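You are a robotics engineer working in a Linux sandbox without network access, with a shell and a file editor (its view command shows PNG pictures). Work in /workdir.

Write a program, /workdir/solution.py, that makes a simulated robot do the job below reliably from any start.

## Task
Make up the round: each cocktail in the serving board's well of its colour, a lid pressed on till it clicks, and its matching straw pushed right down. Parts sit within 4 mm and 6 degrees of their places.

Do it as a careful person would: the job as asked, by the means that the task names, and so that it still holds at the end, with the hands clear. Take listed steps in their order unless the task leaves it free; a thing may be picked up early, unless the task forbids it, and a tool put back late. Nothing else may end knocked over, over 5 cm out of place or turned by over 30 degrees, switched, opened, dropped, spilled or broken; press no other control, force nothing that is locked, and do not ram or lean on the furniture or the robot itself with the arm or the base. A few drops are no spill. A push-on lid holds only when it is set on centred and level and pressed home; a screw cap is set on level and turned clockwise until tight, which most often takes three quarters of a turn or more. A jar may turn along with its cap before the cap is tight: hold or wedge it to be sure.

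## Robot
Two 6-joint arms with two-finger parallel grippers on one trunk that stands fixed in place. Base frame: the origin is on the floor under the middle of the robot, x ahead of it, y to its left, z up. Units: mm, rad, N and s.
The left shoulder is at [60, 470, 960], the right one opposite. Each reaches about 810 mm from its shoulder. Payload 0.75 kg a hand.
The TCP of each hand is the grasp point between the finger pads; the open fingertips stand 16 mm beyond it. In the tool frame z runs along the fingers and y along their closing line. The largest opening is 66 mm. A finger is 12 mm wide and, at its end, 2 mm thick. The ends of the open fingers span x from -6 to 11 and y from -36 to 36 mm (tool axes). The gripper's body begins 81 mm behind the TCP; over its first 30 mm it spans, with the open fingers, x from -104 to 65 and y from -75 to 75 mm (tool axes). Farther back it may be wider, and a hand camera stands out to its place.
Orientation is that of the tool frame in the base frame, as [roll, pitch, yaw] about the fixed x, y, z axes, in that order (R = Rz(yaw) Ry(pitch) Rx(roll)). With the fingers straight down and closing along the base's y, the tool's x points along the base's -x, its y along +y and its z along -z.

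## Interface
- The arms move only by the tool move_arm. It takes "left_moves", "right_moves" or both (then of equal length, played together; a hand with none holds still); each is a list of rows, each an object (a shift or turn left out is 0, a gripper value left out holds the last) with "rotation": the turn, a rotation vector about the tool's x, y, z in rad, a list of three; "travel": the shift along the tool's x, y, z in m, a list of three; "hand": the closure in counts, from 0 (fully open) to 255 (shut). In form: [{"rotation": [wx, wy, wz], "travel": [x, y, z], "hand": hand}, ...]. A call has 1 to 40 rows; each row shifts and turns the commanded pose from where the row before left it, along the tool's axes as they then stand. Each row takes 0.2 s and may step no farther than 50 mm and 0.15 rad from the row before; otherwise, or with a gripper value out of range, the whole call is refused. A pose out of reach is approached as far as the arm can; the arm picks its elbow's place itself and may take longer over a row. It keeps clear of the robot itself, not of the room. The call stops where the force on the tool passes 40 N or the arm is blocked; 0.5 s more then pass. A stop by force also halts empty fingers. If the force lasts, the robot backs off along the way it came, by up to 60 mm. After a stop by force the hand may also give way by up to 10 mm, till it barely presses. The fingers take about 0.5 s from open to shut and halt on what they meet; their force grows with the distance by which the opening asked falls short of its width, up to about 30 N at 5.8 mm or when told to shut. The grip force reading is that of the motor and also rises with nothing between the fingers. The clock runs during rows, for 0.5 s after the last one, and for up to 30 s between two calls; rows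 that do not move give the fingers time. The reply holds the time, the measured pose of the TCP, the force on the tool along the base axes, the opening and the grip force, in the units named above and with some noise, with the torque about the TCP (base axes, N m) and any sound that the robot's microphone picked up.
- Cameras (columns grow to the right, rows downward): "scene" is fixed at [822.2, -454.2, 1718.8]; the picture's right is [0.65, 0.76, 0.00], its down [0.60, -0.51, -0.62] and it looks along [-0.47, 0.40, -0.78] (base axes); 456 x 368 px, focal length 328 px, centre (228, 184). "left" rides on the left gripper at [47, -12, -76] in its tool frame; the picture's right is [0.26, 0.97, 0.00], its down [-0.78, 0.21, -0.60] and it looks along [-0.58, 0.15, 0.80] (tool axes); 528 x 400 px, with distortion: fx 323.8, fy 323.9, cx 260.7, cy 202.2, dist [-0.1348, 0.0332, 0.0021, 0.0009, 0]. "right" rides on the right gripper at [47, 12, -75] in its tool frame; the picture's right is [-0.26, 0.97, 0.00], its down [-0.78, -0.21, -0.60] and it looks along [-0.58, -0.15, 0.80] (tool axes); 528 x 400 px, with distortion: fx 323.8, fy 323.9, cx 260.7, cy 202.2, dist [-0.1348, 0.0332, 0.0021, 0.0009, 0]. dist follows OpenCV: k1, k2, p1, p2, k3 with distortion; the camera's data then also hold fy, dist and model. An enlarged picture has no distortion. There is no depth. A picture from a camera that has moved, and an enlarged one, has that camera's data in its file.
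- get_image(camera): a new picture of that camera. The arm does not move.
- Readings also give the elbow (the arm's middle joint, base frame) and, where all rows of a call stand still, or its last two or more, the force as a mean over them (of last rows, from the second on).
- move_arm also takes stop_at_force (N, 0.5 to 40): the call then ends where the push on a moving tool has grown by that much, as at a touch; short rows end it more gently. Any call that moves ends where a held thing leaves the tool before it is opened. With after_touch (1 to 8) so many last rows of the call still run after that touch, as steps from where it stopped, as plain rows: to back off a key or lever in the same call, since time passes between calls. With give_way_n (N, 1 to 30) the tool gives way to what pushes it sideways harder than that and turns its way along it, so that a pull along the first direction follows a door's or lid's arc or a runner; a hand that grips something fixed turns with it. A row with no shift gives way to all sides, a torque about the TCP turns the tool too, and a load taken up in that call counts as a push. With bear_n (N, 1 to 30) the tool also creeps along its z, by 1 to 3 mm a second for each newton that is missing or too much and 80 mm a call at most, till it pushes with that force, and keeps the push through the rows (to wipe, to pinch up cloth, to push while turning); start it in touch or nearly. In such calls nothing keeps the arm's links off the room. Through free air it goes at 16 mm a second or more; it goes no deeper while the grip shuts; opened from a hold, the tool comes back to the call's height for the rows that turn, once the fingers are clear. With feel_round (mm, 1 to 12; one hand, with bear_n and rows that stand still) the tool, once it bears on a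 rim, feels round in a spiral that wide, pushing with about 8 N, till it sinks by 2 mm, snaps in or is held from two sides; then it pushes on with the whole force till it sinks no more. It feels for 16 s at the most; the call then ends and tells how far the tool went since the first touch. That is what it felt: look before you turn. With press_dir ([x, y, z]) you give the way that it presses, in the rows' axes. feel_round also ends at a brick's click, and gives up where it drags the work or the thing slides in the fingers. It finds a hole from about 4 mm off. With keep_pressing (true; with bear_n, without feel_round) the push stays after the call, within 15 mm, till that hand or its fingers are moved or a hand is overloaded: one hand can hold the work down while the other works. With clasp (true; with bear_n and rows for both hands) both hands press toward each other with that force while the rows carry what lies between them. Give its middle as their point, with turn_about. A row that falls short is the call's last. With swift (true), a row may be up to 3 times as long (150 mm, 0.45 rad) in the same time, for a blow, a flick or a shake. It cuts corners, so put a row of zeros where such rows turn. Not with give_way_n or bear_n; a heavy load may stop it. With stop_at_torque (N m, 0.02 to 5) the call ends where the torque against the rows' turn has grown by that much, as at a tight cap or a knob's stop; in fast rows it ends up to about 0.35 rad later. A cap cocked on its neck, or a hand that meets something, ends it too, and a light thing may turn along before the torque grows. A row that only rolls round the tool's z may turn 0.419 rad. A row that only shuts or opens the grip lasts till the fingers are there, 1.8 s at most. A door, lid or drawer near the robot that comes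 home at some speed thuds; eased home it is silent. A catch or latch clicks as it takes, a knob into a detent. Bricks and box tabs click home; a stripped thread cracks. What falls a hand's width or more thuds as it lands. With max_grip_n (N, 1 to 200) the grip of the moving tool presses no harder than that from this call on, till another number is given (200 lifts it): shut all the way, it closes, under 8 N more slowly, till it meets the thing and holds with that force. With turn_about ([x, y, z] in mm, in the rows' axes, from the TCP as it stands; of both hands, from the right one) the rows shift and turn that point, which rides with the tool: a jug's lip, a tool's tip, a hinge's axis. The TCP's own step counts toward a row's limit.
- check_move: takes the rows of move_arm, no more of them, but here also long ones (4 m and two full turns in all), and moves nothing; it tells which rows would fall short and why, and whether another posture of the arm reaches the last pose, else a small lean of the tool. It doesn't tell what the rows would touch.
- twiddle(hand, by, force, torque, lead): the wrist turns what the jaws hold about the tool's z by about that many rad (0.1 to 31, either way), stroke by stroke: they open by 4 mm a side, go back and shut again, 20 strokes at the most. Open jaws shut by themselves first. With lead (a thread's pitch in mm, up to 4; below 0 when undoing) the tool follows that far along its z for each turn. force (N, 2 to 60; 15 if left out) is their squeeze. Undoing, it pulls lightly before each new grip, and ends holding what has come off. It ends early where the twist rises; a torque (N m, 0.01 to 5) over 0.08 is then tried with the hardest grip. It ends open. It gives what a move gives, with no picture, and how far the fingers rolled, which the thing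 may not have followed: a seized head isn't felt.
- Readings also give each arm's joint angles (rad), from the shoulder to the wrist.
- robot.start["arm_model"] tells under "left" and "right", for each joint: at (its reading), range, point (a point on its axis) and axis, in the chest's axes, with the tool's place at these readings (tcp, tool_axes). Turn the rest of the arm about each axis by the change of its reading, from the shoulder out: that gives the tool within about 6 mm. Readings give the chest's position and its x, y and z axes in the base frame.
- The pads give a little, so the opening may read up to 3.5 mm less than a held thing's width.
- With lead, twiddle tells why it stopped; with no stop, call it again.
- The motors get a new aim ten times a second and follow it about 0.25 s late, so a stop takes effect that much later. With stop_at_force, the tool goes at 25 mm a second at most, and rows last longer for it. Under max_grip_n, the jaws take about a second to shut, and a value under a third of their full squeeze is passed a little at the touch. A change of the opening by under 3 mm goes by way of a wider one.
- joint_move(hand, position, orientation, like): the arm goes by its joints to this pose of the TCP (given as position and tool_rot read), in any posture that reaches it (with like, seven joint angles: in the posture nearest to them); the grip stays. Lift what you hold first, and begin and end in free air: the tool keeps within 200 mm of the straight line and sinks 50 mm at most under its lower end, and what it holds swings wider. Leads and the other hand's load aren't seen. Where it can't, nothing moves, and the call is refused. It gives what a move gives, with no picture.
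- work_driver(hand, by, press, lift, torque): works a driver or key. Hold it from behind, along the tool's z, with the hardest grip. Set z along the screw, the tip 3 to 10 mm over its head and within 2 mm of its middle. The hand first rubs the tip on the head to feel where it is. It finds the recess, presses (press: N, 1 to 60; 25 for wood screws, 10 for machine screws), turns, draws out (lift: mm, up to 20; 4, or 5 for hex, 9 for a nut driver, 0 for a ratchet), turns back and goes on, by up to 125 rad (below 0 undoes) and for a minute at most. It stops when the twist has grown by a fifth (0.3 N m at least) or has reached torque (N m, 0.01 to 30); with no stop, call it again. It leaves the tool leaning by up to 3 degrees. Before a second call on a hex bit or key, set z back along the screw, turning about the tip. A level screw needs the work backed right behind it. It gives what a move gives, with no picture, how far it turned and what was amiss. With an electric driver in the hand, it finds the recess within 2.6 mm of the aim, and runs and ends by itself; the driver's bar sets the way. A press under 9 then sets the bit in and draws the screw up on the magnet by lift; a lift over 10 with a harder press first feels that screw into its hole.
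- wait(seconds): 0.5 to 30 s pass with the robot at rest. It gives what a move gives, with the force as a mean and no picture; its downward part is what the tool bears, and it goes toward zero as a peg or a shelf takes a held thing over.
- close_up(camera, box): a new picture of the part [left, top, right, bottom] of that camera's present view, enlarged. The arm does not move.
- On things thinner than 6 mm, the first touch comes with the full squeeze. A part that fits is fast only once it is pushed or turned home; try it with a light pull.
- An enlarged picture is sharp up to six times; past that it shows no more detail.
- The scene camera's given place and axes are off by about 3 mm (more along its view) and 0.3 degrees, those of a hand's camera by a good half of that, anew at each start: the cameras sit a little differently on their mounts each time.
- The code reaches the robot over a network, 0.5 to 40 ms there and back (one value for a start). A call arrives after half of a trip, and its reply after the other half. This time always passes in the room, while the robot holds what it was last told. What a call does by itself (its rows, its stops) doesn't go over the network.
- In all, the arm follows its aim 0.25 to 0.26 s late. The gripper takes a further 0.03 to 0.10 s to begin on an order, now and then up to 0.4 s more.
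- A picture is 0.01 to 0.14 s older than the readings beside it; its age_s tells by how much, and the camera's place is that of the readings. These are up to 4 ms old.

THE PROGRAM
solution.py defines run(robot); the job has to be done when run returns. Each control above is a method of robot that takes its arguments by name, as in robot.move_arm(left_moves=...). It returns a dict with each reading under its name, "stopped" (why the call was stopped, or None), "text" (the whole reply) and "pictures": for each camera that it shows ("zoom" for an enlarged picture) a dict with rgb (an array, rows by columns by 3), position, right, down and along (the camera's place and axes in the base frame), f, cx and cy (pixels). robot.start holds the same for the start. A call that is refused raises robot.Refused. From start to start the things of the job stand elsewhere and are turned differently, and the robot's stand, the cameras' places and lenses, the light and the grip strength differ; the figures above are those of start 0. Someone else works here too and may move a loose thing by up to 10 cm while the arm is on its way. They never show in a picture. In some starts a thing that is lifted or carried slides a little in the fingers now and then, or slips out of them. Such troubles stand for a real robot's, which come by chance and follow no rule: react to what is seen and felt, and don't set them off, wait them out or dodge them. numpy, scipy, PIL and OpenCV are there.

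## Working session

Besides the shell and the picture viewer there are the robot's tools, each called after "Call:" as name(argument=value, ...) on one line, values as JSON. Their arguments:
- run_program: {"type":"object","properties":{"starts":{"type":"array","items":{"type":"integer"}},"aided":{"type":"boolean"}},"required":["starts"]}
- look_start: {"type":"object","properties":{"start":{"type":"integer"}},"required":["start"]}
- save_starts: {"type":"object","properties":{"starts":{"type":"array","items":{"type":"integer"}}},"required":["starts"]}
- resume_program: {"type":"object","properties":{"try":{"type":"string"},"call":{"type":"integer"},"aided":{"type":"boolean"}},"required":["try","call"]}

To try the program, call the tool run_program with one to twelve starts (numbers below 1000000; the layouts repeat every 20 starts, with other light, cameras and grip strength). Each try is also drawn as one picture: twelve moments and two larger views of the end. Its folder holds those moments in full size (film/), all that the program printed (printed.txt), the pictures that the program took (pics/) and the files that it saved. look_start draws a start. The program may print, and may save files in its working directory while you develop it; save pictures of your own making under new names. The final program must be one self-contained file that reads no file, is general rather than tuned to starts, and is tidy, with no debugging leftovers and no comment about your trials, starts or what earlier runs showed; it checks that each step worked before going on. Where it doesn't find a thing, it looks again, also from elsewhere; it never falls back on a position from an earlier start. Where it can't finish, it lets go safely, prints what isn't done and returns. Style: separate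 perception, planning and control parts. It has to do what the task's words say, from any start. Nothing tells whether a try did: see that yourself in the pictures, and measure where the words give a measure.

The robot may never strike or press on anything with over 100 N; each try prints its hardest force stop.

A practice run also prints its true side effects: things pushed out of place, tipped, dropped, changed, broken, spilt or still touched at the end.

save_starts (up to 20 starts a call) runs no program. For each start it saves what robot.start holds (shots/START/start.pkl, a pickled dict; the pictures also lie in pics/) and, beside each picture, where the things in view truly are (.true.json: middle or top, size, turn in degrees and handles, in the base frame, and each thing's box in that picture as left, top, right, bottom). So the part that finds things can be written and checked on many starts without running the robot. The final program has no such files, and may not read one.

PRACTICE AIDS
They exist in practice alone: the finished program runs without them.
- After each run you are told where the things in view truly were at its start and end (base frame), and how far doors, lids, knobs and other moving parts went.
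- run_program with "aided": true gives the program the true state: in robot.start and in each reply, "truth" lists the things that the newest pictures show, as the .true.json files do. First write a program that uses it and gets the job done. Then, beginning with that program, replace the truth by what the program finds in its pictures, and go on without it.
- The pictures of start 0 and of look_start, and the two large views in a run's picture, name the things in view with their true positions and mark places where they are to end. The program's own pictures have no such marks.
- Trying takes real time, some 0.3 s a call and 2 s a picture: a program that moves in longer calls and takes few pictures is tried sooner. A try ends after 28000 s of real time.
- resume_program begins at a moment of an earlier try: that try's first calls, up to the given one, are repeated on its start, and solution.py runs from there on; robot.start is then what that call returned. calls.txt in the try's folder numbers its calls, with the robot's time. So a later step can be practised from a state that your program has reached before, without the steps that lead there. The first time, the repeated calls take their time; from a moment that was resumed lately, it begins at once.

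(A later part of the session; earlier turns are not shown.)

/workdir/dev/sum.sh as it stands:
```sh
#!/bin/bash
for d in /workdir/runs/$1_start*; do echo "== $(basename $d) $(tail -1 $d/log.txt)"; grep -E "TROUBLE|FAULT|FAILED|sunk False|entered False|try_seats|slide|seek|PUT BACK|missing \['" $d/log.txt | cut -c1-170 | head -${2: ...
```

Call:
run_program(starts=[61,65,69,71,74,75,76,77,78,79,80,82], aided=true)

```text
start 61: the program ran to its end; ended at 768 s after 560 calls; force stops 0; side effects: none; picture: runs/029_start61/film.png
truly, at the start (base frame, mm): serving board middle [479.0, -105.0, 864.0], turned -91.0 degrees; teal cocktail middle [495.0, -325.0, 889.0], turned -92.0 degrees; teal straw middle [430.0, 373.0, 926.0], turned -76.0 degrees; yellow cocktail middle [422.0, -457.0, 889.0], turned -69.0 degrees; yellow straw middle [364.0, 357.0, 926.0], turned -76.0 degrees; red cocktail middle [521.0, -448.0, 889.0], turned 75.0 degrees; red straw middle [463.0, 381.0, 926.0], turned -76.0 degrees; purple cocktail middle [393.0, -340.0, 889.0], turned 122.0 degrees; purple straw middle [397.0, 365.0, 926.0], turned -76.0 degrees; cup lid middle [429.0, 128.0, 862.0], turned -87.0 degrees; cup lid middle [366.0, 275.0, 862.0], turned -88.0 degrees; cup lid middle [538.0, 141.0, 862.0], turned -161.0 degrees; cup lid middle [513.0, 262.0, 862.0], turned -62.0 degrees; tumbler middle [420.0, 710.0, 896.0], turned -90.0 degrees; tall glass middle [480.0, 570.0, 925.0], turned -90.0 degrees; plastic cup middle [615.0, -110.0, 887.0], turned 30.0 degrees
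truly, at the end (base frame, mm): serving board middle [479.0, -105.0, 864.0], turned -91.0 degrees; teal cocktail middle [491.0, 25.0, 895.0], turned -91.0 degrees; teal straw middle [491.0, 26.0, 930.0], turned -118.0 degrees; yellow cocktail middle [489.0, -61.0, 895.0], turned -28.0 degrees; yellow straw middle [489.0, -60.0, 930.0], turned -126.0 degrees; red cocktail middle [488.0, -148.0, 895.0], turned 110.0 degrees; red straw middle [488.0, -148.0, 930.0], turned -170.0 degrees; purple cocktail middle [488.0, -235.0, 895.0], turned 140.0 degrees; purple straw middle [488.0, -235.0, 930.0], turned 159.0 degrees; cup lid middle [488.0, -148.0, 940.0], turned -117.0 degrees; cup lid middle [491.0, 25.0, 940.0], turned -131.0 degrees; cup lid middle [488.0, -235.0, 940.0], turned 150.0 degrees; cup lid middle [489.0, -61.0, 940.0], turned -119.0 degrees; straw stand middle [412.0, 370.0, 870.0], turned 13.0 degrees; tall glass middle [480.0, 570.0, 925.0], turned -90.0 degrees; tumbler middle [420.0, 710.0, 896.0], turned -90.0 degrees

start 65: the program ran to its end; ended at 732 s after 548 calls; force stops 0; side effects: none; picture: runs/029_start65/film.png
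truly, at the start (base frame, mm): serving board middle [477.0, -46.0, 864.0], turned -90.0 degrees; teal cocktail middle [524.0, -276.0, 889.0], turned -93.0 degrees; teal straw middle [473.0, 435.0, 926.0], turned -86.0 degrees; yellow cocktail middle [430.0, -497.0, 889.0], turned 59.0 degrees; yellow straw middle [405.0, 431.0, 926.0], turned -86.0 degrees; red cocktail middle [519.0, -372.0, 889.0], turned -14.0 degrees; red straw middle [507.0, 438.0, 926.0], turned -86.0 degrees; purple cocktail middle [380.0, -305.0, 889.0], turned 33.0 degrees; purple straw middle [439.0, 433.0, 926.0], turned -86.0 degrees; cup lid middle [395.0, 200.0, 862.0], turned -106.0 degrees; cup lid middle [395.0, 339.0, 862.0], turned -73.0 degrees; cup lid middle [520.0, 183.0, 862.0], turned -74.0 degrees; cup lid middle [510.0, 311.0, 862.0], turned -27.0 degrees; straw stand middle [456.0, 434.0, 870.0], turned 4.0 degrees; jigger middle [640.0, 170.0, 894.0], turned -90.0 degrees; plastic cup middle [615.0, -60.0, 887.0], turned 30.0 degrees
truly, at the end (base frame, mm): serving board middle [477.0, -47.0, 864.0], turned -90.0 degrees; teal cocktail middle [487.0, 82.0, 895.0], turned -14.0 degrees; teal straw middle [486.0, 82.0, 930.0], turned -119.0 degrees; yellow cocktail middle [486.0, -4.0, 895.0], turned 112.0 degrees; yellow straw middle [486.0, -3.0, 930.0], turned -152.0 degrees; red cocktail middle [488.0, -90.0, 895.0], turned 18.0 degrees; red straw middle [487.0, -91.0, 930.0], turned 148.0 degrees; purple cocktail middle [488.0, -176.0, 895.0], turned 39.0 degrees; purple straw middle [488.0, -176.0, 930.0], turned -158.0 degrees; cup lid middle [487.0, 82.0, 940.0], turned -112.0 degrees; cup lid middle [488.0, -90.0, 940.0], turned -124.0 degrees; cup lid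 middle [486.0, -4.0, 940.0], turned -91.0 degrees; cup lid middle [488.0, -176.0, 940.0], turned -85.0 degrees; straw stand middle [456.0, 434.0, 870.0], turned 3.0 degrees; tall glass middle [480.0, 620.0, 925.0], turned -90.0 degrees; tumbler middle [420.0, 760.0, 896.0], turned -90.0 degrees

start 69: the program ran to its end; ended at 698 s after 522 calls; force stops 0; side effects: none; picture: runs/029_start69/film.png
truly, at the start (base frame, mm): serving board middle [441.0, 26.0, 864.0], turned -90.0 degrees; teal cocktail middle [463.0, -244.0, 889.0], turned -12.0 degrees; teal straw middle [430.0, 440.0, 926.0], turned -77.0 degrees; yellow cocktail middle [368.0, -389.0, 889.0], turned -8.0 degrees; yellow straw middle [363.0, 425.0, 926.0], turned -77.0 degrees; red cocktail middle [461.0, -390.0, 889.0], turned -58.0 degrees; red straw middle [463.0, 448.0, 926.0], turned -77.0 degrees; purple cocktail middle [360.0, -283.0, 889.0], turned -103.0 degrees; purple straw middle [397.0, 433.0, 926.0], turned -77.0 degrees; cup lid middle [313.0, 24.0, 862.0], turned -100.0 degrees; cup lid middle [357.0, 346.0, 862.0], turned -90.0 degrees; cup lid middle [332.0, 210.0, 862.0], turned -75.0 degrees; cup lid middle [468.0, 344.0, 862.0], turned -94.0 degrees; plastic cup middle [565.0, -10.0, 887.0], turned 30.0 degrees; jigger middle [590.0, 220.0, 894.0], turned -90.0 degrees; straw stand middle [413.0, 436.0, 870.0], turned 13.0 degrees
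truly, at the end (base frame, mm): serving board middle [441.0, 26.0, 864.0], turned -90.0 degrees; teal cocktail middle [450.0, 155.0, 895.0], turned 37.0 degrees; teal straw middle [450.0, 156.0, 930.0], turned -113.0 degrees; yellow cocktail middle [452.0, 69.0, 895.0], turned 50.0 degrees; yellow straw middle [452.0, 69.0, 930.0], turned -117.0 degrees; red cocktail middle [451.0, -19.0, 895.0], turned -10.0 degrees; red straw middle [451.0, -18.0, 930.0], turned -135.0 degrees; purple cocktail middle [451.0, -104.0, 895.0], turned -92.0 degrees; purple straw middle [451.0, -104.0, 930.0], turned -124.0 degrees; cup lid middle [452.0, -19.0, 940.0], turned -114.0 degrees; cup lid middle [451.0, -104.0, 940.0], turned -153.0 degrees; cup lid middle [452.0, 69.0, 940.0], turned -77.0 degrees; cup lid middle [450.0, 155.0, 940.0], turned -115.0 degrees; straw stand middle [408.0, 438.0, 870.0], turned 12.0 degrees; tall glass middle [430.0, 670.0, 925.0], turned -90.0 degrees; shaker lid middle [630.0, 550.0, 1004.0], turned -90.0 degrees

start 71: the program ran to its end; ended at 716 s after 538 calls; force stops 0; side effects: none; picture: runs/029_start71/film.png
truly, at the start (base frame, mm): serving board middle [383.0, -51.0, 864.0], turned -88.0 degrees; teal cocktail middle [415.0, -281.0, 889.0], turned 96.0 degrees; teal straw middle [362.0, 419.0, 926.0], turned -103.0 degrees; yellow cocktail middle [319.0, -463.0, 889.0], turned 12.0 degrees; yellow straw middle [296.0, 435.0, 926.0], turned -103.0 degrees; red cocktail middle [414.0, -452.0, 889.0], turned 16.0 degrees; red straw middle [395.0, 411.0, 926.0], turned -103.0 degrees; purple cocktail middle [296.0, -332.0, 889.0], turned -71.0 degrees; purple straw middle [329.0, 427.0, 926.0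], turned -103.0 degrees; cup lid middle [277.0, 72.0, 862.0], turned 179.0 degrees; cup lid middle [297.0, 257.0, 862.0], turned 110.0 degrees; cup lid middle [456.0, 203.0, 862.0], turned -2.0 degrees; cup lid middle [429.0, 323.0, 862.0], turned -81.0 degrees; plastic cup middle [515.0, -60.0, 887.0], turned 30.0 degrees; jigger middle [540.0, 170.0, 894.0], turned -90.0 degrees; straw stand middle [346.0, 423.0, 870.0], turned -13.0 degrees
truly, at the end (base frame, mm): serving board middle [383.0, -50.0, 864.0], turned -88.0 degrees; teal cocktail middle [390.0, 78.0, 895.0], turned 128.0 degrees; teal straw middle [389.0, 79.0, 930.0], turned -145.0 degrees; yellow cocktail middle [392.0, -7.0, 895.0], turned 66.0 degrees; yellow straw middle [392.0, -7.0, 930.0], turned -159.0 degrees; red cocktail middle [394.0, -92.0, 895.0], turned 62.0 degrees; red straw middle [394.0, -92.0, 930.0], turned 154.0 degrees; purple cocktail middle [397.0, -180.0, 895.0], turned -60.0 degrees; purple straw middle [397.0, -179.0, 930.0], turned -175.0 degrees; cup lid middle [392.0, -7.0, 940.0], turned 164.0 degrees; cup lid middle [394.0, -92.0, 940.0], turned 64.0 degrees; cup lid middle [397.0, -180.0, 940.0], turned -59.0 degrees; cup lid middle [390.0, 78.0, 940.0], turned -109.0 degrees; straw stand middle [345.0, 423.0, 870.0], turned -13.0 degrees; tall glass middle [380.0, 620.0, 925.0], turned -90.0 degrees; shaker lid middle [580.0, 500.0, 1004.0], turned -90.0 degrees

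start 74: the program ran to its end; ended at 881 s after 646 calls; force stops 0; side effects: none; picture: runs/029_start74/film.png
truly, at the start (base frame, mm): serving board middle [416.0, -135.0, 864.0], turned -93.0 degrees; teal cocktail middle [439.0, -384.0, 889.0], turned -79.0 degrees; teal straw middle [454.0, 297.0, 926.0], turned -106.0 degrees; yellow cocktail middle [347.0, -499.0, 889.0], turned -63.0 degrees; yellow straw middle [389.0, 316.0, 926.0], turned -106.0 degrees; red cocktail middle [462.0, -544.0, 889.0], turned 72.0 degrees; red straw middle [487.0, 288.0, 926.0], turned -106.0 degrees; purple cocktail middle [325.0, -390.0, 889.0], turned 25.0 degrees; purple straw middle [422.0, 307.0, 926.0], turned -106.0 degrees; cup lid middle [335.0, 108.0, 862.0], turned -93.0 degrees; cup lid middle [320.0, 199.0, 862.0], turned -80.0 degrees; cup lid middle [444.0, 101.0, 862.0], turned -97.0 degrees; cup lid middle [456.0, 198.0, 862.0], turned -105.0 degrees; plastic cup middle [565.0, -160.0, 887.0], turned 30.0 degrees; straw stand middle [438.0, 302.0, 870.0], turned -16.0 degrees; plastic cup middle [630.0, -300.0, 887.0], turned -90.0 degrees
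truly, at the end (base frame, mm): serving board middle [416.0, -137.0, 864.0], turned -93.0 degrees; teal cocktail middle [433.0, -9.0, 895.0], turned -40.0 degrees; teal straw middle [433.0, -9.0, 930.0], turned -145.0 degrees; yellow cocktail middle [429.0, -95.0, 895.0], turned -14.0 degrees; yellow straw middle [429.0, -94.0, 930.0], turned -157.0 degrees; red cocktail middle [424.0, -181.0, 895.0], turned 122.0 degrees; red straw middle [423.0, -181.0, 930.0], turned -172.0 degrees; purple cocktail middle [419.0, -267.0, 895.0], turned 38.0 degrees; purple straw middle [419.0, -266.0, 930.0], turned 139.0 degrees; cup lid middle [429.0, -95.0, 940.0], turned -114.0 degrees; cup lid middle [424.0, -181.0, 940.0], turned -117.0 degrees; cup lid middle [419.0, -267.0, 940.0], turned -144.0 degrees; cup lid middle [433.0, -9.0, 940.0], turned -143.0 degrees; tall glass middle [430.0, 520.0, 925.0], turned -90.0 degrees; straw stand middle [438.0, 303.0, 870.0], turned -16.0 degrees; shaker lid middle [630.0, 400.0, 1004.0], turned -90.0 degrees
Trouble: the teal cup is not where it was
Trouble: the stand near the lid is not where it was

start 75: the program ran to its end; ended at 686 s after 508 calls; force stops 0; side effects: none; picture: runs/029_start75/film.png
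truly, at the start (base frame, mm): serving board middle [354.0, -53.0, 864.0], turned -96.0 degrees; teal cocktail middle [388.0, -295.0, 889.0], turned 143.0 degrees; teal straw middle [391.0, 442.0, 926.0], turned -62.0 degrees; yellow cocktail middle [316.0, -426.0, 889.0], turned 74.0 degrees; yellow straw middle [331.0, 409.0, 926.0], turned -62.0 degrees; red cocktail middle [419.0, -413.0, 889.0], turned -95.0 degrees; red straw middle [421.0, 458.0, 926.0], turned -62.0 degrees; purple cocktail middle [288.0, -306.0, 889.0], turned 23.0 degrees; purple straw middle [361.0, 426.0, 926.0], turned -62.0 degrees; cup lid middle [279.0, 178.0, 862.0], turned -80.0 degrees; cup lid middle [321.0, 324.0, 862.0], turned -83.0 degrees; cup lid middle [378.0, 188.0, 862.0], turned -110.0 degrees; cup lid middle [420.0, 284.0, 862.0], turned 101.0 degrees; plastic cup middle [515.0, -60.0, 887.0], turned 30.0 degrees; straw stand middle [376.0, 434.0, 870.0], turned 28.0 degrees; jigger middle [540.0, 170.0, 894.0], turned -90.0 degrees
truly, at the end (base frame, mm): serving board middle [354.0, -53.0, 864.0], turned -96.0 degrees; teal cocktail middle [378.0, 74.0, 895.0], turned 154.0 degrees; teal straw middle [377.0, 74.0, 930.0], turned -109.0 degrees; yellow cocktail middle [369.0, -12.0, 895.0], turned 140.0 degrees; yellow straw middle [368.0, -11.0, 930.0], turned -106.0 degrees; red cocktail middle [360.0, -97.0, 895.0], turned -52.0 degrees; red straw middle [360.0, -96.0, 930.0], turned -152.0 degrees; purple cocktail middle [352.0, -183.0, 895.0], turned 40.0 degrees; purple straw middle [352.0, -183.0, 930.0], turned 124.0 degrees; cup lid middle [352.0, -183.0, 940.0], turned -126.0 degrees; cup lid middle [360.0, -97.0, 940.0], turned -138.0 degrees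; cup lid middle [378.0, 74.0, 940.0], turned -120.0 degrees; cup lid middle [369.0, -12.0, 940.0], turned 73.0 degrees; straw stand middle [370.0, 435.0, 870.0], turned 28.0 degrees; tall glass middle [380.0, 620.0, 925.0], turned -90.0 degrees; shaker lid middle [580.0, 500.0, 1004.0], turned -90.0 degrees
Trouble: the purple cup near the yellow cup is not where it was

start 76: the program ran to its end; ended at 645 s after 512 calls; force stops 0; side effects: none; picture: runs/029_start76/film.png
truly, at the start (base frame, mm): serving board middle [383.0, 64.0, 864.0], turned -87.0 degrees; teal cocktail middle [358.0, -221.0, 889.0], turned 3.0 degrees; teal straw middle [413.0, 498.0, 926.0], turned -81.0 degrees; yellow cocktail middle [270.0, -228.0, 889.0], turned -74.0 degrees; yellow straw middle [345.0, 488.0, 926.0], turned -81.0 degrees; red cocktail middle [308.0, -364.0, 889.0], turned 52.0 degrees; red straw middle [446.0, 503.0, 926.0], turned -81.0 degrees; purple cocktail middle [270.0, -139.0, 889.0], turned -85.0 degrees; purple straw middle [379.0, 493.0, 926.0], turned -81.0 degrees; cup lid middle [272.0, 259.0, 862.0], turned -93.0 degrees; cup lid middle [293.0, 395.0, 862.0], turned -116.0 degrees; cup lid middle [370.0, 294.0, 862.0], turned -102.0 degrees; cup lid middle [426.0, 400.0, 862.0], turned -44.0 degrees; coaster middle [530.0, -370.0, 853.0], turned -90.0 degrees; straw stand middle [396.0, 495.0, 870.0], turned 9.0 degrees; plastic cup middle [525.0, -230.0, 887.0], turned 110.0 degrees
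truly, at the end (base frame, mm): serving board middle [383.0, 64.0, 864.0], turned -87.0 degrees; teal cocktail middle [386.0, 195.0, 895.0], turned 63.0 degrees; teal straw middle [386.0, 195.0, 930.0], turned -126.0 degrees; yellow cocktail middle [391.0, 108.0, 895.0], turned -33.0 degrees; yellow straw middle [390.0, 108.0, 930.0], turned -134.0 degrees; red cocktail middle [396.0, 21.0, 895.0], turned 104.0 degrees; red straw middle [397.0, 21.0, 930.0], turned -139.0 degrees; purple cocktail middle [401.0, -63.0, 895.0], turned -93.0 degrees; purple straw middle [400.0, -62.0, 930.0], turned -143.0 degrees; cup lid middle [396.0, 21.0, 940.0], turned -101.0 degrees; cup lid middle [401.0, -63.0, 940.0], turned -175.0 degrees; cup lid middle [391.0, 108.0, 940.0], turned -119.0 degrees; cup lid middle [386.0, 195.0, 940.0], turned -85.0 degrees; straw stand middle [392.0, 494.0, 870.0], turned 9.0 degrees; sponge middle [540.0, 430.0, 866.0]; tall glass middle [380.0, 720.0, 925.0], turned -90.0 degrees
Trouble: the teal cup is not where it was

start 77: the program ran to its end; ended at 749 s after 558 calls; force stops 0; side effects: none; picture: runs/029_start77/film.png
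truly, at the start (base frame, mm): serving board middle [375.0, -90.0, 864.0], turned -90.0 degrees; teal cocktail middle [417.0, -369.0, 889.0], turned -127.0 degrees; teal straw middle [391.0, 324.0, 926.0], turned -89.0 degrees; yellow cocktail middle [302.0, -563.0, 889.0], turned -107.0 degrees; yellow straw middle [323.0, 322.0, 926.0], turned -89.0 degrees; red cocktail middle [411.0, -469.0, 889.0], turned -133.0 degrees; red straw middle [425.0, 324.0, 926.0], turned -89.0 degrees; purple cocktail middle [301.0, -340.0, 889.0], turned -54.0 degrees; purple straw middle [357.0, 323.0, 926.0], turned -89.0 degrees; cup lid middle [310.0, 145.0, 862.0], turned -108.0 degrees; cup lid middle [295.0, 241.0, 862.0], turned -85.0 degrees; cup lid middle [444.0, 152.0, 862.0], turned 116.0 degrees; cup lid middle [401.0, 246.0, 862.0], turned -90.0 degrees; plastic cup middle [515.0, -110.0, 887.0], turned 30.0 degrees; straw stand middle [374.0, 323.0, 870.0], turned 1.0 degrees; jigger middle [540.0, 120.0, 894.0], turned -90.0 degrees
truly, at the end (base frame, mm): serving board middle [374.0, -90.0, 864.0], turned -90.0 degrees; teal cocktail middle [385.0, 40.0, 895.0], turned -67.0 degrees; teal straw middle [385.0, 39.0, 930.0], turned -139.0 degrees; yellow cocktail middle [385.0, -47.0, 895.0], turned -30.0 degrees; yellow straw middle [386.0, -47.0, 930.0], turned -137.0 degrees; red cocktail middle [385.0, -134.0, 895.0], turned -88.0 degrees; red straw middle [384.0, -134.0, 930.0], turned -180.0 degrees; purple cocktail middle [384.0, -220.0, 895.0], turned -43.0 degrees; purple straw middle [385.0, -220.0, 930.0], turned 173.0 degrees; cup lid middle [385.0, -134.0, 940.0], turned -120.0 degrees; cup lid middle [385.0, -47.0, 940.0], turned -118.0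 degrees; cup lid middle [384.0, -220.0, 940.0], turned 64.0 degrees; cup lid middle [385.0, 40.0, 940.0], turned -170.0 degrees; tall glass middle [380.0, 570.0, 925.0], turned -90.0 degrees; straw stand middle [372.0, 326.0, 870.0], turned 0.0 degrees; shaker lid middle [580.0, 450.0, 1004.0], turned -90.0 degrees

start 78: the program ran to its end; ended at 644 s after 494 calls; force stops 0; side effects: none; picture: runs/029_start78/film.png
truly, at the start (base frame, mm): serving board middle [336.0, 6.0, 864.0], turned -97.0 degrees; teal cocktail middle [468.0, -152.0, 889.0], turned 161.0 degrees; teal straw middle [328.0, 468.0, 926.0], turned -61.0 degrees; yellow cocktail middle [266.0, -425.0, 889.0], turned 13.0 degrees; yellow straw middle [269.0, 436.0, 926.0], turned -61.0 degrees; red cocktail middle [395.0, -337.0, 889.0], turned -47.0 degrees; red straw middle [358.0, 485.0, 926.0], turned -61.0 degrees; purple cocktail middle [284.0, -241.0, 889.0], turned 19.0 degrees; purple straw middle [298.0, 452.0, 926.0], turned -61.0 degrees; cup lid middle [300.0, 246.0, 862.0], turned -105.0 degrees; cup lid middle [296.0, 354.0, 862.0], turned -86.0 degrees; cup lid middle [404.0, 241.0, 862.0], turned -87.0 degrees; cup lid middle [397.0, 342.0, 862.0], turned -85.0 degrees; straw stand middle [313.0, 460.0, 870.0], turned 29.0 degrees; plastic cup middle [515.0, -10.0, 887.0], turned 30.0 degrees; sponge middle [540.0, 380.0, 866.0]
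truly, at the end (base frame, mm): serving board middle [336.0, 5.0, 864.0], turned -97.0 degrees; teal cocktail middle [361.0, 131.0, 895.0], turned -149.0 degrees; teal straw middle [360.0, 132.0, 930.0], turned -110.0 degrees; yellow cocktail middle [351.0, 47.0, 895.0], turned 71.0 degrees; yellow straw middle [350.0, 47.0, 930.0], turned -104.0 degrees; red cocktail middle [343.0, -39.0, 895.0], turned -13.0 degrees; red straw middle [342.0, -39.0, 930.0], turned -140.0 degrees; purple cocktail middle [332.0, -125.0, 895.0], turned 27.0 degrees; purple straw middle [332.0, -124.0, 930.0], turned 151.0 degrees; cup lid middle [351.0, 47.0, 940.0], turned -117.0 degrees; cup lid middle [361.0, 131.0, 940.0], turned -108.0 degrees; cup lid middle [332.0, -125.0, 940.0], turned -88.0 degrees; cup lid middle [343.0, -39.0, 940.0], turned -126.0 degrees; straw stand middle [313.0, 460.0, 870.0], turned 29.0 degrees; tall glass middle [380.0, 670.0, 925.0], turned -90.0 degrees; shaker lid middle [580.0, 550.0, 1004.0], turned -90.0 degrees
Trouble: the teal cup is not where it was

start 79: the program ran to its end; ended at 768 s after 560 calls; force stops 0; side effects: none; picture: runs/029_start79/film.png
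truly, at the start (base frame, mm): serving board middle [371.0, -98.0, 864.0], turned -87.0 degrees; teal cocktail middle [422.0, -330.0, 889.0], turned -75.0 degrees; teal straw middle [328.0, 368.0, 926.0], turned -102.0 degrees; yellow cocktail middle [290.0, -512.0, 889.0], turned -89.0 degrees; yellow straw middle [261.0, 381.0, 926.0], turned -102.0 degrees; red cocktail middle [386.0, -512.0, 889.0], turned -84.0 degrees; red straw middle [361.0, 361.0, 926.0], turned -102.0 degrees; purple cocktail middle [329.0, -376.0, 889.0], turned 0.0 degrees; purple straw middle [294.0, 375.0, 926.0], turned -102.0 degrees; cup lid middle [279.0, 148.0, 862.0], turned 54.0 degrees; cup lid middle [298.0, 254.0, 862.0], turned 6.0 degrees; cup lid middle [424.0, 141.0, 862.0], turned -63.0 degrees; cup lid middle [421.0, 257.0, 862.0], turned -92.0 degrees; straw stand middle [311.0, 371.0, 870.0], turned -12.0 degrees; jigger middle [540.0, 120.0, 894.0], turned -90.0 degrees; sponge middle [540.0, 280.0, 866.0]
truly, at the end (base frame, mm): serving board middle [371.0, -98.0, 864.0], turned -87.0 degrees; teal cocktail middle [376.0, 32.0, 895.0], turned -38.0 degrees; teal straw middle [376.0, 33.0, 930.0], turned -133.0 degrees; yellow cocktail middle [380.0, -56.0, 895.0], turned -24.0 degrees; yellow straw middle [380.0, -55.0, 930.0], turned -159.0 degrees; red cocktail middle [384.0, -141.0, 895.0], turned -30.0 degrees; red straw middle [384.0, -141.0, 930.0], turned 162.0 degrees; purple cocktail middle [386.0, -227.0, 895.0], turned 18.0 degrees; purple straw middle [386.0, -227.0, 930.0], turned 173.0 degrees; cup lid middle [384.0, -141.0, 940.0], turned 19.0 degrees; cup lid middle [376.0, 32.0, 940.0], turned -9.0 degrees; cup lid middle [380.0, -56.0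, 940.0], turned -80.0 degrees; cup lid middle [386.0, -227.0, 940.0], turned -157.0 degrees; straw stand middle [310.0, 372.0, 870.0], turned -12.0 degrees; tall glass middle [380.0, 570.0, 925.0], turned -90.0 degrees; shaker lid middle [580.0, 450.0, 1004.0], turned -90.0 degrees

start 80: the program ran to its end; ended at 765 s after 596 calls; force stops 0; side effects: none; picture: runs/029_start80/film.png
truly, at the start (base frame, mm): serving board middle [468.0, 7.0, 864.0], turned -87.0 degrees; teal cocktail middle [503.0, -254.0, 889.0], turned 7.0 degrees; teal straw middle [468.0, 488.0, 926.0], turned -53.0 degrees; yellow cocktail middle [379.0, -346.0, 889.0], turned -48.0 degrees; yellow straw middle [413.0, 447.0, 926.0], turned -53.0 degrees; red cocktail middle [514.0, -364.0, 889.0], turned -159.0 degrees; red straw middle [495.0, 508.0, 926.0], turned -53.0 degrees; purple cocktail middle [396.0, -241.0, 889.0], turned 33.0 degrees; purple straw middle [440.0, 467.0, 926.0], turned -53.0 degrees; cup lid middle [372.0, 238.0, 862.0], turned -78.0 degrees; cup lid middle [388.0, 361.0, 862.0], turned -96.0 degrees; cup lid middle [525.0, 235.0, 862.0], turned 84.0 degrees; cup lid middle [529.0, 330.0, 862.0], turned 104.0 degrees; straw stand middle [454.0, 478.0, 870.0], turned 37.0 degrees; sponge middle [640.0, 380.0, 866.0]; jigger middle [640.0, 220.0, 894.0], turned -90.0 degrees
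truly, at the end (base frame, mm): serving board middle [468.0, 7.0, 864.0], turned -87.0 degrees; teal cocktail middle [470.0, 137.0, 895.0], turned 55.0 degrees; teal straw middle [470.0, 138.0, 930.0], turned -97.0 degrees; yellow cocktail middle [475.0, 51.0, 895.0], turned 12.0 degrees; yellow straw middle [475.0, 50.0, 930.0], turned -94.0 degrees; red cocktail middle [480.0, -35.0, 895.0], turned -116.0 degrees; red straw middle [480.0, -35.0, 930.0], turned 155.0 degrees; purple cocktail middle [484.0, -120.0, 895.0], turned 38.0 degrees; purple straw middle [484.0, -120.0, 930.0], turned 158.0 degrees; cup lid middle [475.0, 51.0, 940.0], turned -85.0 degrees; cup lid middle [470.0, 137.0, 940.0], turned -114.0 degrees; cup lid middle [480.0, -35.0, 940.0], turned 81.0 degrees; cup lid middle [484.0, -120.0, 940.0], turned 48.0 degrees; straw stand middle [452.0, 478.0, 870.0], turned 35.0 degrees; tall glass middle [480.0, 670.0, 925.0], turned -90.0 degrees; coaster middle [630.0, -420.0, 853.0], turned -90.0 degrees

start 82: the program ran to its end; ended at 652 s after 502 calls; force stops 0; side effects: none; picture: runs/029_start82/film.png
truly, at the start (base frame, mm): serving board middle [382.0, 56.0, 864.0], turned -89.0 degrees; teal cocktail middle [409.0, -196.0, 889.0], turned -120.0 degrees; teal straw middle [354.0, 523.0, 926.0], turned -74.0 degrees; yellow cocktail middle [317.0, -272.0, 889.0], turned 101.0 degrees; yellow straw middle [289.0, 505.0, 926.0], turned -74.0 degrees; red cocktail middle [385.0, -413.0, 889.0], turned 114.0 degrees; red straw middle [387.0, 532.0, 926.0], turned -74.0 degrees; purple cocktail middle [277.0, -173.0, 889.0], turned 34.0 degrees; purple straw middle [322.0, 514.0, 926.0], turned -74.0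 degrees; cup lid middle [284.0, 291.0, 862.0], turned 66.0 degrees; cup lid middle [277.0, 414.0, 862.0], turned -94.0 degrees; cup lid middle [419.0, 281.0, 862.0], turned -90.0 degrees; cup lid middle [422.0, 420.0, 862.0], turned 98.0 degrees; coaster middle [530.0, -370.0, 853.0], turned -90.0 degrees; straw stand middle [338.0, 518.0, 870.0], turned 16.0 degrees; plastic cup middle [525.0, -230.0, 887.0], turned 110.0 degrees
truly, at the end (base frame, mm): serving board middle [381.0, 56.0, 864.0], turned -89.0 degrees; teal cocktail middle [389.0, 185.0, 895.0], turned -72.0 degrees; teal straw middle [389.0, 186.0, 930.0], turned -120.0 degrees; yellow cocktail middle [390.0, 98.0, 895.0], turned 94.0 degrees; yellow straw middle [389.0, 99.0, 930.0], turned -128.0 degrees; red cocktail middle [393.0, 12.0, 895.0], turned 166.0 degrees; red straw middle [393.0, 12.0, 930.0], turned -155.0 degrees; purple cocktail middle [393.0, -73.0, 895.0], turned 30.0 degrees; purple straw middle [393.0, -73.0, 930.0], turned -153.0 degrees; cup lid middle [389.0, 186.0, 940.0], turned 63.0 degrees; cup lid middle [393.0, -73.0, 940.0], turned -162.0 degrees; cup lid middle [393.0, 12.0, 940.0], turned -122.0 degrees; cup lid middle [390.0, 98.0, 940.0], turned 58.0 degrees; coaster middle [530.0, -370.0, 853.0], turned -90.0 degrees; straw stand middle [337.0, 519.0, 870.0], turned 16.0 degrees; plastic cup middle [525.0, -230.0, 887.0], turned 110.0 degrees
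```

```bash
cd /workdir; dev/sum.sh 029; grep -E "around.*(MOVED|\{)" runs/029_*/log.txt | cut -c1-220
```

```text
== 029_start61  767.9 END real 1908 cpu 189 pics 223
  12.7  survey f0 missing ['yellow straw', 'purple cup', 'stand', 'teal straw', 'purple straw', 'red straw'] 0.97 0.96 0.97 1.00 0.88 0.87 0.87 0.83
  12.7  survey f3 missing ['yellow straw', 'purple cup', 'stand', 'teal straw', 'purple straw', 'red straw'] 0.96 0.84 0.98 0.92 0.87 0.86 0.81 0.81
  37.6   seek stand [414.5 369.  870. ] ln0.0 T[-0.5  0.  -0. ]/0 on None 
  37.6   seek purple cup [ 0.  0. 39.] ln0.0 T[ 393. -340.  850.]/0 on None MISSING
  37.6   seek purple straw [ 0.  0. 70.] ln0.0 T[397. 365. 856.]/0 on None MISSING
  37.6   seek red straw [464.  382.2 925.1] ln0.7 T[-1.  -1.2  0.9]/0 on stand 
  37.6   seek yellow straw [ 0.  0. 70.] ln0.0 T[364. 357. 856.]/0 on None MISSING
  37.6   seek teal straw [ 0.  0. 70.] ln0.0 T[430. 373. 856.]/0 on None MISSING
  37.6  survey f5 missing ['yellow straw', 'purple cup', 'teal straw', 'purple straw'] 0.00 0.75 0.00 0.00 0.00 0.00 0.00 0.00 0.81 0.84
  43.3   seek purple cup [ 0.  0. 39.] ln0.0 T[ 393. -340.  850.]/0 on None MISSING
  43.3   seek purple straw [ 0.  0. 70.] ln0.0 T[397. 365. 856.]/0 on None MISSING
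  43.3   seek yellow straw [ 0.  0. 70.] ln0.0 T[364. 357. 856.]/0 on None MISSING
== 029_start65  732.4 END real 1826 cpu 173 pics 218
  12.7  survey f0 missing ['yellow straw', 'stand', 'teal straw', 'purple straw', 'red straw'] 0.95 0.85 0.94 0.88 0.98 0.93 0.89 0.88 0.87
  12.7  survey f3 missing ['yellow straw', 'stand', 'teal straw', 'purple straw', 'red straw'] 0.95 0.88 0.89 0.87 0.95 0.87 0.88 0.84 0.86
  41.0   seek stand [445.5 435.  870. ] ln0.0 T[10.5 -1.  -0. ]/0 on None 
  41.0   seek purple straw [429.5 432.5 924.8] ln0.4 T[9.5 0.5 1.2]/0 on stand 
  41.0   seek red straw [496.5 437.7 925.6] ln0.2 T[10.5  0.3  0.4]/0 on stand 
  41.0   seek yellow straw [394.5 430.  925.9] ln0.3 T[10.5  1.   0.1]/0 on stand 
  41.0   seek teal straw [462.5 435.3 925.9] ln0.1 T[10.5 -0.3  0.1]/0 on stand 
  75.2   try_seats 26 teal cup 0.72 -> 0.72 [0. 0. 0.] [0. 0. 0.]
  82.7   try_seats 26 teal cup 0.69 -> 0.69 [0. 0. 0.] [0. 0. 0.]
== 029_start69  697.7 END real 1899 cpu 159 pics 210
  62.0   try_seats 26 teal cup 0.70 -> 0.70 [0. 0. 0.] [0. 0. 0.]
  70.0   try_seats 26 teal cup 0.69 -> 0.69 [0. 0. 0.] [0. 0. 0.]
 677.5   slide 3.0
== 029_start71  716.0 END real 1799 cpu 156 pics 217
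== 029_start74  881.5 END real 2053 cpu 235 pics 251
  48.3  look f4 FAILED teal cup [ 429.2 -382.2  889. ] ln0.0 T[-13.2 -75.8  -0. ]/0 m0.03/128
  48.3 TROUBLE the teal cup is not where it was
  60.2   seek teal cup [ 405.4 -455.4  889. ] ln0.0 T[10.6 -2.6 -0. ]/0 on None 
 109.7   sunk False [ 1.4 -2.4  5.9] 
 354.0 TROUBLE the stand near the lid is not where it was
 366.7   seek stand [430.4 305.1 870. ] ln0.0 T[ 7.6 -3.1 -0. ]/0 on None 
 366.7   seek purple straw [414.2 310.5 925.3] ln0.7 T[ 7.8 -3.5  0.7]/0 on stand 
 366.7   seek red straw [480.5 292.1 925.3] ln1.4 T[ 6.5 -4.1  0.7]/0 on stand 
 366.7   seek yellow straw [380.6 319.9 925.5] ln0.1 T[ 8.4 -3.9  0.5]/0 on stand 
 366.7   seek teal straw [446.6 300.9 925.3] ln0.6 T[ 7.4 -3.9  0.7]/0 on stand 
== 029_start75  685.9 END real 1735 cpu 151 pics 203
  87.8 TROUBLE the purple cup near the yellow cup is not where it was
 102.0   seek purple cup [ 376.  -309.3  889. ] ln0.0 T[-1.   2.3 -0. ]/0 on None 
 170.6   try_seats 26 red cup 0.65 -> 0.91 [ 1.2 -0.6  1.9] [ 0.9 -1.7 -0.4]
== 029_start76  645.1 END real 1639 cpu 131 pics 208
  42.4  look f4 FAILED teal cup [ 350.6 -220.3  889.1] ln0.0 T[  9.4 -53.7  -0.1]/0 m0.01/126
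  42.4 TROUBLE the teal cup is not where it was
  52.5   seek teal cup [ 353.6 -273.9  889. ] ln0.0 T[ 6.4 -0.1 -0. ]/0 on None 
 480.9   slide 3.0
 625.1   slide 3.0
== 029_start77  749.5 END real 1917 cpu 185 pics 219
  12.7  survey f0 missing ['yellow straw', 'purple straw'] 0.96 0.93 0.99 0.92 0.98 0.98 0.90 0.88 0.85 0.81 0.96 1.00
  12.7  survey f3 missing ['yellow straw', 'purple straw'] 0.96 0.91 0.97 0.91 0.99 0.90 0.80 0.88 0.85 0.81 0.97 1.00
  42.7   seek purple straw [ 0.  0. 70.] ln0.0 T[357. 323. 856.]/0 on None MISSING
  42.7   seek yellow straw [322.5 323.1 924.3] ln0.3 T[ 0.5 -1.1  1.7]/0 on stand 
  42.7  survey f5 missing ['purple straw'] 0.00 0.84 0.00 0.00 0.00 0.00 0.75 0.00 0.80 0.00 0.00 1.00 0.00
  46.8   seek purple straw [357.2 326.7 924.5] ln0.6 T[-0.2 -3.7  1.5]/0 on stand 
 173.7   try_seats 26 red cup 0.70 -> 0.92 [ 0.6 -0.5  1.9] [ 0.9 -1.5 -0.3]
== 029_start78  644.0 END real 1729 cpu 138 pics 202
  46.0  look f4 FAILED teal cup [ 471.9 -152.9  889.1] ln0.0 T[-11.9 -56.1  -0.1]/0 m0.04/127
  46.0 TROUBLE the teal cup is not where it was
  56.5   seek teal cup [ 463.7 -209.4  889.1] ln0.0 T[-3.7  0.4 -0.1]/0 on None 
== 029_start79  767.8 END real 1949 cpu 192 pics 217
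  60.5   try_seats 26 teal cup 0.72 -> 0.72 [0. 0. 0.] [0. 0. 0.]
  68.2   try_seats 26 teal cup 0.68 -> 0.68 [0. 0. 0.] [0. 0. 0.]
  78.1   try_seats 26 teal cup 0.74 -> 0.74 [0. 0. 0.] [0. 0. 0.]
 118.1   try_seats 26 yellow cup 0.74 -> 0.74 [0. 0. 0.] [0. 0. 0.]
 127.9   try_seats 26 yellow cup 0.69 -> 0.69 [0. 0. 0.] [0. 0. 0.]
 168.7   try_seats 26 red cup 0.73 -> 0.73 [0. 0. 0.] [0. 0. 0.]
 178.3   try_seats 26 red cup 0.73 -> 0.73 [0. 0. 0.] [0. 0. 0.]
 278.4   try_seats 26 lid 0.73 -> 0.73 [0. 0. 0.] [0. 0. 0.]
 469.6   try_seats 26 lid 0.74 -> 0.74 [0. 0. 0.] [0. 0. 0.]
== 029_start80  765.3 END real 1990 cpu 152 pics 230
 536.3   try_seats 26 red straw 0.75 -> 0.75 [ 0.1 -0.1  0. ] [-0.3  0.  -0.2]
== 029_start82  652.3 END real 1717 cpu 124 pics 206
  11.4  survey f0 missing ['purple cup'] 0.99 0.93 0.89 1.00 0.87 0.88 0.86 0.82 0.80 1.00 0.90 0.94 0.94
  11.4  survey f3 missing ['purple cup'] 0.99 0.90 0.88 0.99 0.87 0.87 0.87 0.85 0.83 1.00 0.88 0.88 0.95
  34.4   seek purple cup [ 0.  0. 39.] ln0.0 T[ 277. -173.  850.]/0 on None MISSING
  34.4  survey f5 missing ['purple cup'] 1.00 0.98 0.00 0.00 0.00 0.88 0.86 0.91 0.93 1.00 0.89 0.86 0.98
  39.4   seek purple cup [ 0.  0. 39.] ln0.0 T[ 277. -173.  850.]/0 on None MISSING
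  39.4  survey f7 missing ['purple cup'] 0.96 0.94 0.00 0.00 0.00 0.90 0.80 0.96 0.90 1.00 0.91 0.75 1.00
  44.3   seek purple cup [ 272.9 -177.5  889. ] ln0.0 T[ 4.1  4.5 -0. ]/0 on None 
runs/029_start61/log.txt:  97.2  around f18  {purple cup 0.18/22}
runs/029_start61/log.txt: 277.3  around f42  {stand 0.20/5 0.36/50}
runs/029_start61/log.txt: 434.1  around f58  {stand 0.83/18 0.49/76}
runs/029_start61/log.txt: 712.6  around f93  {stand 1.00/13 0.46/87}
runs/029_start65/log.txt: 159.8  around f20  {purple cup 0.44/54}
runs/029_start65/log.txt: 254.6  around f32  {stand 1.00/14 0.33/51}
runs/029_start69/log.txt:  89.0  around f10  {lid 0.00/0 0.46/136}
runs/029_start69/log.txt: 102.2  around f12  {purple cup 0.21/38}
runs/029_start69/log.txt: 192.1  around f25  {purple cup 0.35/54}
runs/029_start69/log.txt: 336.1  around f42  {stand 0.86/51 0.41/46}
runs/029_start69/log.txt: 377.0  around f48  {stand 0.00/0 0.43/21}
runs/029_start69/log.txt: 654.9  around f81  {stand 0.26/23}
runs/029_start71/log.txt: 283.2  around f34  {stand 0.00/0 0.40/75}
runs/029_start71/log.txt: 366.3  around f45  {stand 1.00/24 0.47/80}
runs/029_start74/log.txt: 354.0  around f40 MOVED stand {stand 0.00/0 0.21/84}
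runs/029_start75/log.txt:  87.8  around f11 MOVED purple cup {purple cup 0.05/19 0.05/128}
runs/029_start77/log.txt: 648.2  around f76  {stand 0.97/34 0.29/68}
runs/029_start77/log.txt: 694.8  around f83  {stand 1.00/13 0.49/69}
runs/029_start77/log.txt: 709.8  around f85  {stand 0.43/21}
runs/029_start79/log.txt: 263.1  around f29  {lid 1.00/31 0.26/114} {lid 0.94/107 0.27/136} {lid 0.96/89 0.27/136} {lid 0.88/136 0.29/136}
runs/029_start79/log.txt: 278.4  around f31  {lid 0.28/58}
runs/029_start79/log.txt: 340.1  around f37  {lid 0.26/97}
runs/029_start79/log.txt: 366.5  around f42  {lid 0.83/24 0.47/91}
runs/029_start80/log.txt: 279.1  around f34  {stand 0.00/0 0.22/59}
runs/029_start80/log.txt: 365.0  around f45  {stand 0.00/0 0.38/24}
runs/029_start80/log.txt: 440.4  around f56  {stand 1.00/36 0.48/54}
runs/029_start82/log.txt: 280.5  around f40  {stand 0.90/31 0.45/82}
runs/029_start82/log.txt: 367.8  around f51  {stand 0.94/17 0.47/83}
runs/029_start82/log.txt: 404.9  around f57  {stand 0.00/0 0.27/78}
runs/029_start82/log.txt: 445.2  around f63  {stand 1.00/13 0.44/84}
runs/029_start82/log.txt: 499.9  around f70  {stand 1.00/5 0.45/87}
```

```bash
cd /workdir; sed -n 1,400p runs/029_start79/log.txt | grep -n -B6 -A6 "around f29" | cut -c1-220; grep -B8 -A12 "MOVED stand" runs/029_start74/log.txt | cut -c1-220
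```

```text
98- 223.2    press 0.0 [-2.1 -0.1 -0.2] [-0.1  0.1  1.2]
99- 223.2   sunk True [-2.1 -0.1 -0.2] 
100- 226.1  look f27 ok purple cup [ 381.6 -222.5  894.7] ln0.1 T[ 4.4 -4.5  0.3]/0 m0.84/106,0.83/94,0.94/106
101- 226.1   placed [-1.6 -0.3 -0.4] holds True
102- 256.7 PICK right lid cost 3.2 tilt 35 az 71 h 20.0 to red cup [ 380.2 -136.5  928.8] True
103- 263.1  look f28 ok lid [272.2 152.8 862.1] ln0.0 T[ 6.8 -4.8 -0.1]/0 m0.88/136
104: 263.1  around f29  {lid 1.00/31 0.26/114} {lid 0.94/107 0.27/136} {lid 0.96/89 0.27/136} {lid 0.88/136 0.29/136}
105- 266.7  look f30 ok lid [272.2 152.7 862.1] ln0.0 T[ 6.8 -4.7 -0.1]/0 m0.89/112
106- 278.4  around f31  {lid 0.28/58}
107- 278.4   try_seats 26 lid 0.73 -> 0.73 [0. 0. 0.] [0. 0. 0.]
108- 278.4  look f32 ok lid [ 384.3 -134.7  982.1] ln0.9 T[ 4.7 -4.3 -1.1]/0 m0.69/116,0.64/90,0.85/95 red cup [ 379.5 -136.8  895.4] ln0.4 T[ 4.5 -4.2 -0.4]/0 m0.88/60,0.84/96,1.00/4
109- 285.0  look f33 ok lid [ 379.  -136.8  958.5] ln1.2 T[ 5.  -4.2 -1.5]/1 m0.71/112,0.79/86,0.85/96 red cup [ 379.3 -136.6  895.1] ln0.3 T[ 4.7 -4.4 -0.1]/0 m0.86/43,0.84/56,0.00/3
110- 285.0   enter from [-0.8 -0.3 17.9] gap 17.1 pinch 21.6
 318.8    TEXT ['heard: snap']
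 318.8    press 4.0 [-0.3 -0.7  0.7] [3.4 3.5 1.9]
 320.1    press 0.0 [-0.3 -0.8  0.6] [ 1.9  2.6 -0.7]
 320.1   sunk True [-0.3 -0.8  0.6] snap
 323.0  look f38 ok lid [420.5 -92.8 941.1] ln0.2 T[ 8.5 -2.2 -1.1]/0 m0.91/136,1.00/131,0.93/136
 323.0   placed [-0.2 -0.3  0.5] holds True
 348.6 PICK left lid cost 6.2 tilt 20 az -44 h 20.0 to None [316.2 -38.1 850. ] False
 354.0  look f39 ok lid [437.  104.5 862.1] ln0.0 T[ 7.  -3.5 -0.1]/0 m0.92/131
 354.0  around f40 MOVED stand {stand 0.00/0 0.21/84}
 354.0 TROUBLE the stand near the lid is not where it was
 356.7 REGROUP []
 366.7   seek stand [430.4 305.1 870. ] ln0.0 T[ 7.6 -3.1 -0. ]/0 on None 
 366.7   seek purple straw [414.2 310.5 925.3] ln0.7 T[ 7.8 -3.5  0.7]/0 on stand 
 366.7   seek red straw [480.5 292.1 925.3] ln1.4 T[ 6.5 -4.1  0.7]/0 on stand 
 366.7   seek yellow straw [380.6 319.9 925.5] ln0.1 T[ 8.4 -3.9  0.5]/0 on stand 
 366.7   seek teal straw [446.6 300.9 925.3] ln0.6 T[ 7.4 -3.9  0.7]/0 on stand 
 366.7  survey f41 missing [] 0.85 0.93 0.85 0.83 0.20 0.90 0.89 0.87 0.88 0.87 0.98 0.96 0.93 0.98
 366.7  look f42 ok [yellow cup 0.21/56]
 400.3 PICK left lid cost 6.2 tilt 20 az -47 h 20.0 to None [316.5 -37.7 850. ] False
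 405.5  look f43 ok lid [311.4 202.7 862.1] ln0.0 T[ 8.6 -3.7 -0.1]/0 m0.93/135
 405.5  around f44 
```

View /workdir/runs/029_start79/f029.jpg

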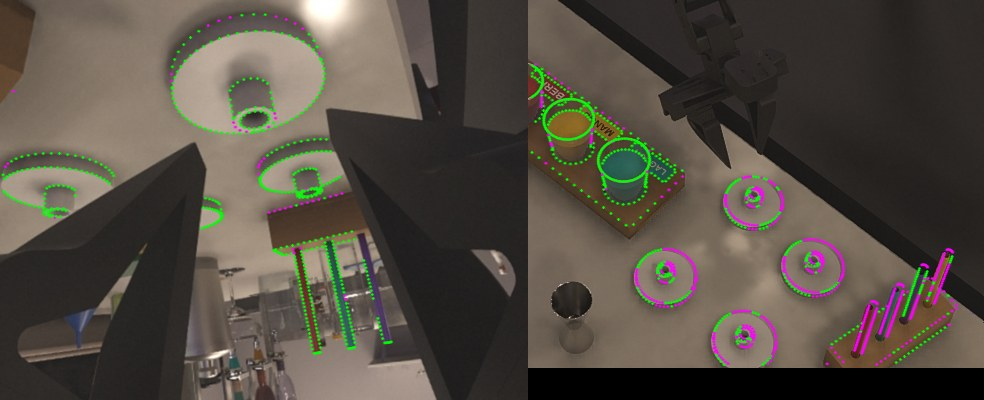

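View /workdir/runs/029_start74/f040.jpg

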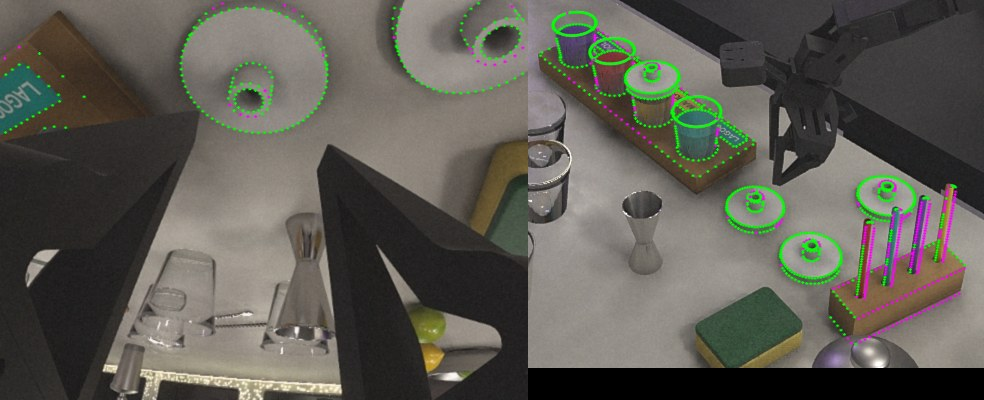

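```bash
cd /workdir/dev; python3 - <<'EOF'
from ed import F
import inspect
print(inspect.getsource(F))
EOF
cat build.sh mk.sh; grep -n "yellow cup" ../runs/029_start74/log.txt | cut -c1-230 | head -40
```

```text
class F:
    def __init__(s,n): s.p='/workdir/'+n; s.s=open(s.p).read()
    def rep(s,a,b):
        assert s.s.count(a)==1,(s.s.count(a),a)
        s.s=s.s.replace(a,b); open(s.p,'w').write(s.s); return s

#!/bin/bash
cd /workdir; cat src/[a-z]_*.py > dev/sol.py
#!/bin/bash
cd /workdir; dev/build.sh; cat dev/sol.py dev/debug.py > solution.py; cd /tmp; python -c "import sys;sys.path.insert(0,'/workdir');import solution"; date
53: 134.6 PICK right yellow cup cost 0.0 tilt 25 az -5 h 52.0 to board [421.2 -90.8 856.1] True
54: 142.6  look f16 ok yellow cup [ 336.1 -495.4  889. ] ln0.0 T[10.9 -3.6 -0. ]/0 m0.98/124
56: 145.8  look f17 ok yellow cup [ 336.  -495.4  889. ] ln0.0 T[11.  -3.6 -0. ]/0 m0.93/123
58: 156.5  look f18 ok yellow cup [425.4 -95.  999.9] ln0.8 T[ 8.6 -2.  -0.9]/1 m0.91/102,0.60/60,0.97/97 board [ 407.1 -133.4  864.1] ln0.0 T[ 8.9 -3.6 -0.1]/0 m0.98/245,0.67/96,1.00/15
59: 160.6  look f19 ok yellow cup [421.3 -91.5 926.6] ln0.4 T[ 8.7 -2.5 -0.6]/1 m0.79/105,0.48/48,0.97/98 board [ 406.9 -133.6  864.1] ln0.0 T[ 9.1 -3.4 -0.1]/0 m0.94/145,0.74/74,0.98/59
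66: 166.0  look f20 ok yellow cup [421.1 -91.5 911.5] ln0.1 T[ 8.9 -2.5 -0.5]/0 m0.90/91,0.42/36,0.95/87 board [ 406.8 -133.8  864.1] ln0.0 T[ 9.2 -3.2 -0.1]/0 m0.94/135,0.74/66,0.97/68
73: 174.7  look f21 ok yellow cup [420.7 -92.4 895.4] ln0.2 T[ 8.3 -2.6 -0.4]/0 m0.91/106,0.38/65,0.92/106
119: 287.0 PICK right lid cost 2.7 tilt 30 az 65 h 20.0 to yellow cup [420.7 -92.6 928.5] True
124: 306.4  look f36 ok lid [421.6 -90.  982.3] ln1.1 T[ 8.4 -2.  -1.3]/1 m0.72/116,0.89/90,0.87/94 yellow cup [420.6 -92.2 895.3] ln0.1 T[ 8.4 -2.8 -0.3]/0 m0.87/86,0.93/105,0.82/17 [teal straw 0.00/40]
125: 310.3  look f37 ok lid [420.6 -93.  956. ] ln0.2 T[ 8.4 -2.  -1. ]/0 m0.78/117,0.84/89,0.91/94 yellow cup [420.5 -92.2 895. ] ln0.1 T[ 8.5 -2.8 -0. ]/0 m0.78/51,0.90/62,0.67/21
151: 366.7  look f42 ok [yellow cup 0.21/56]
```

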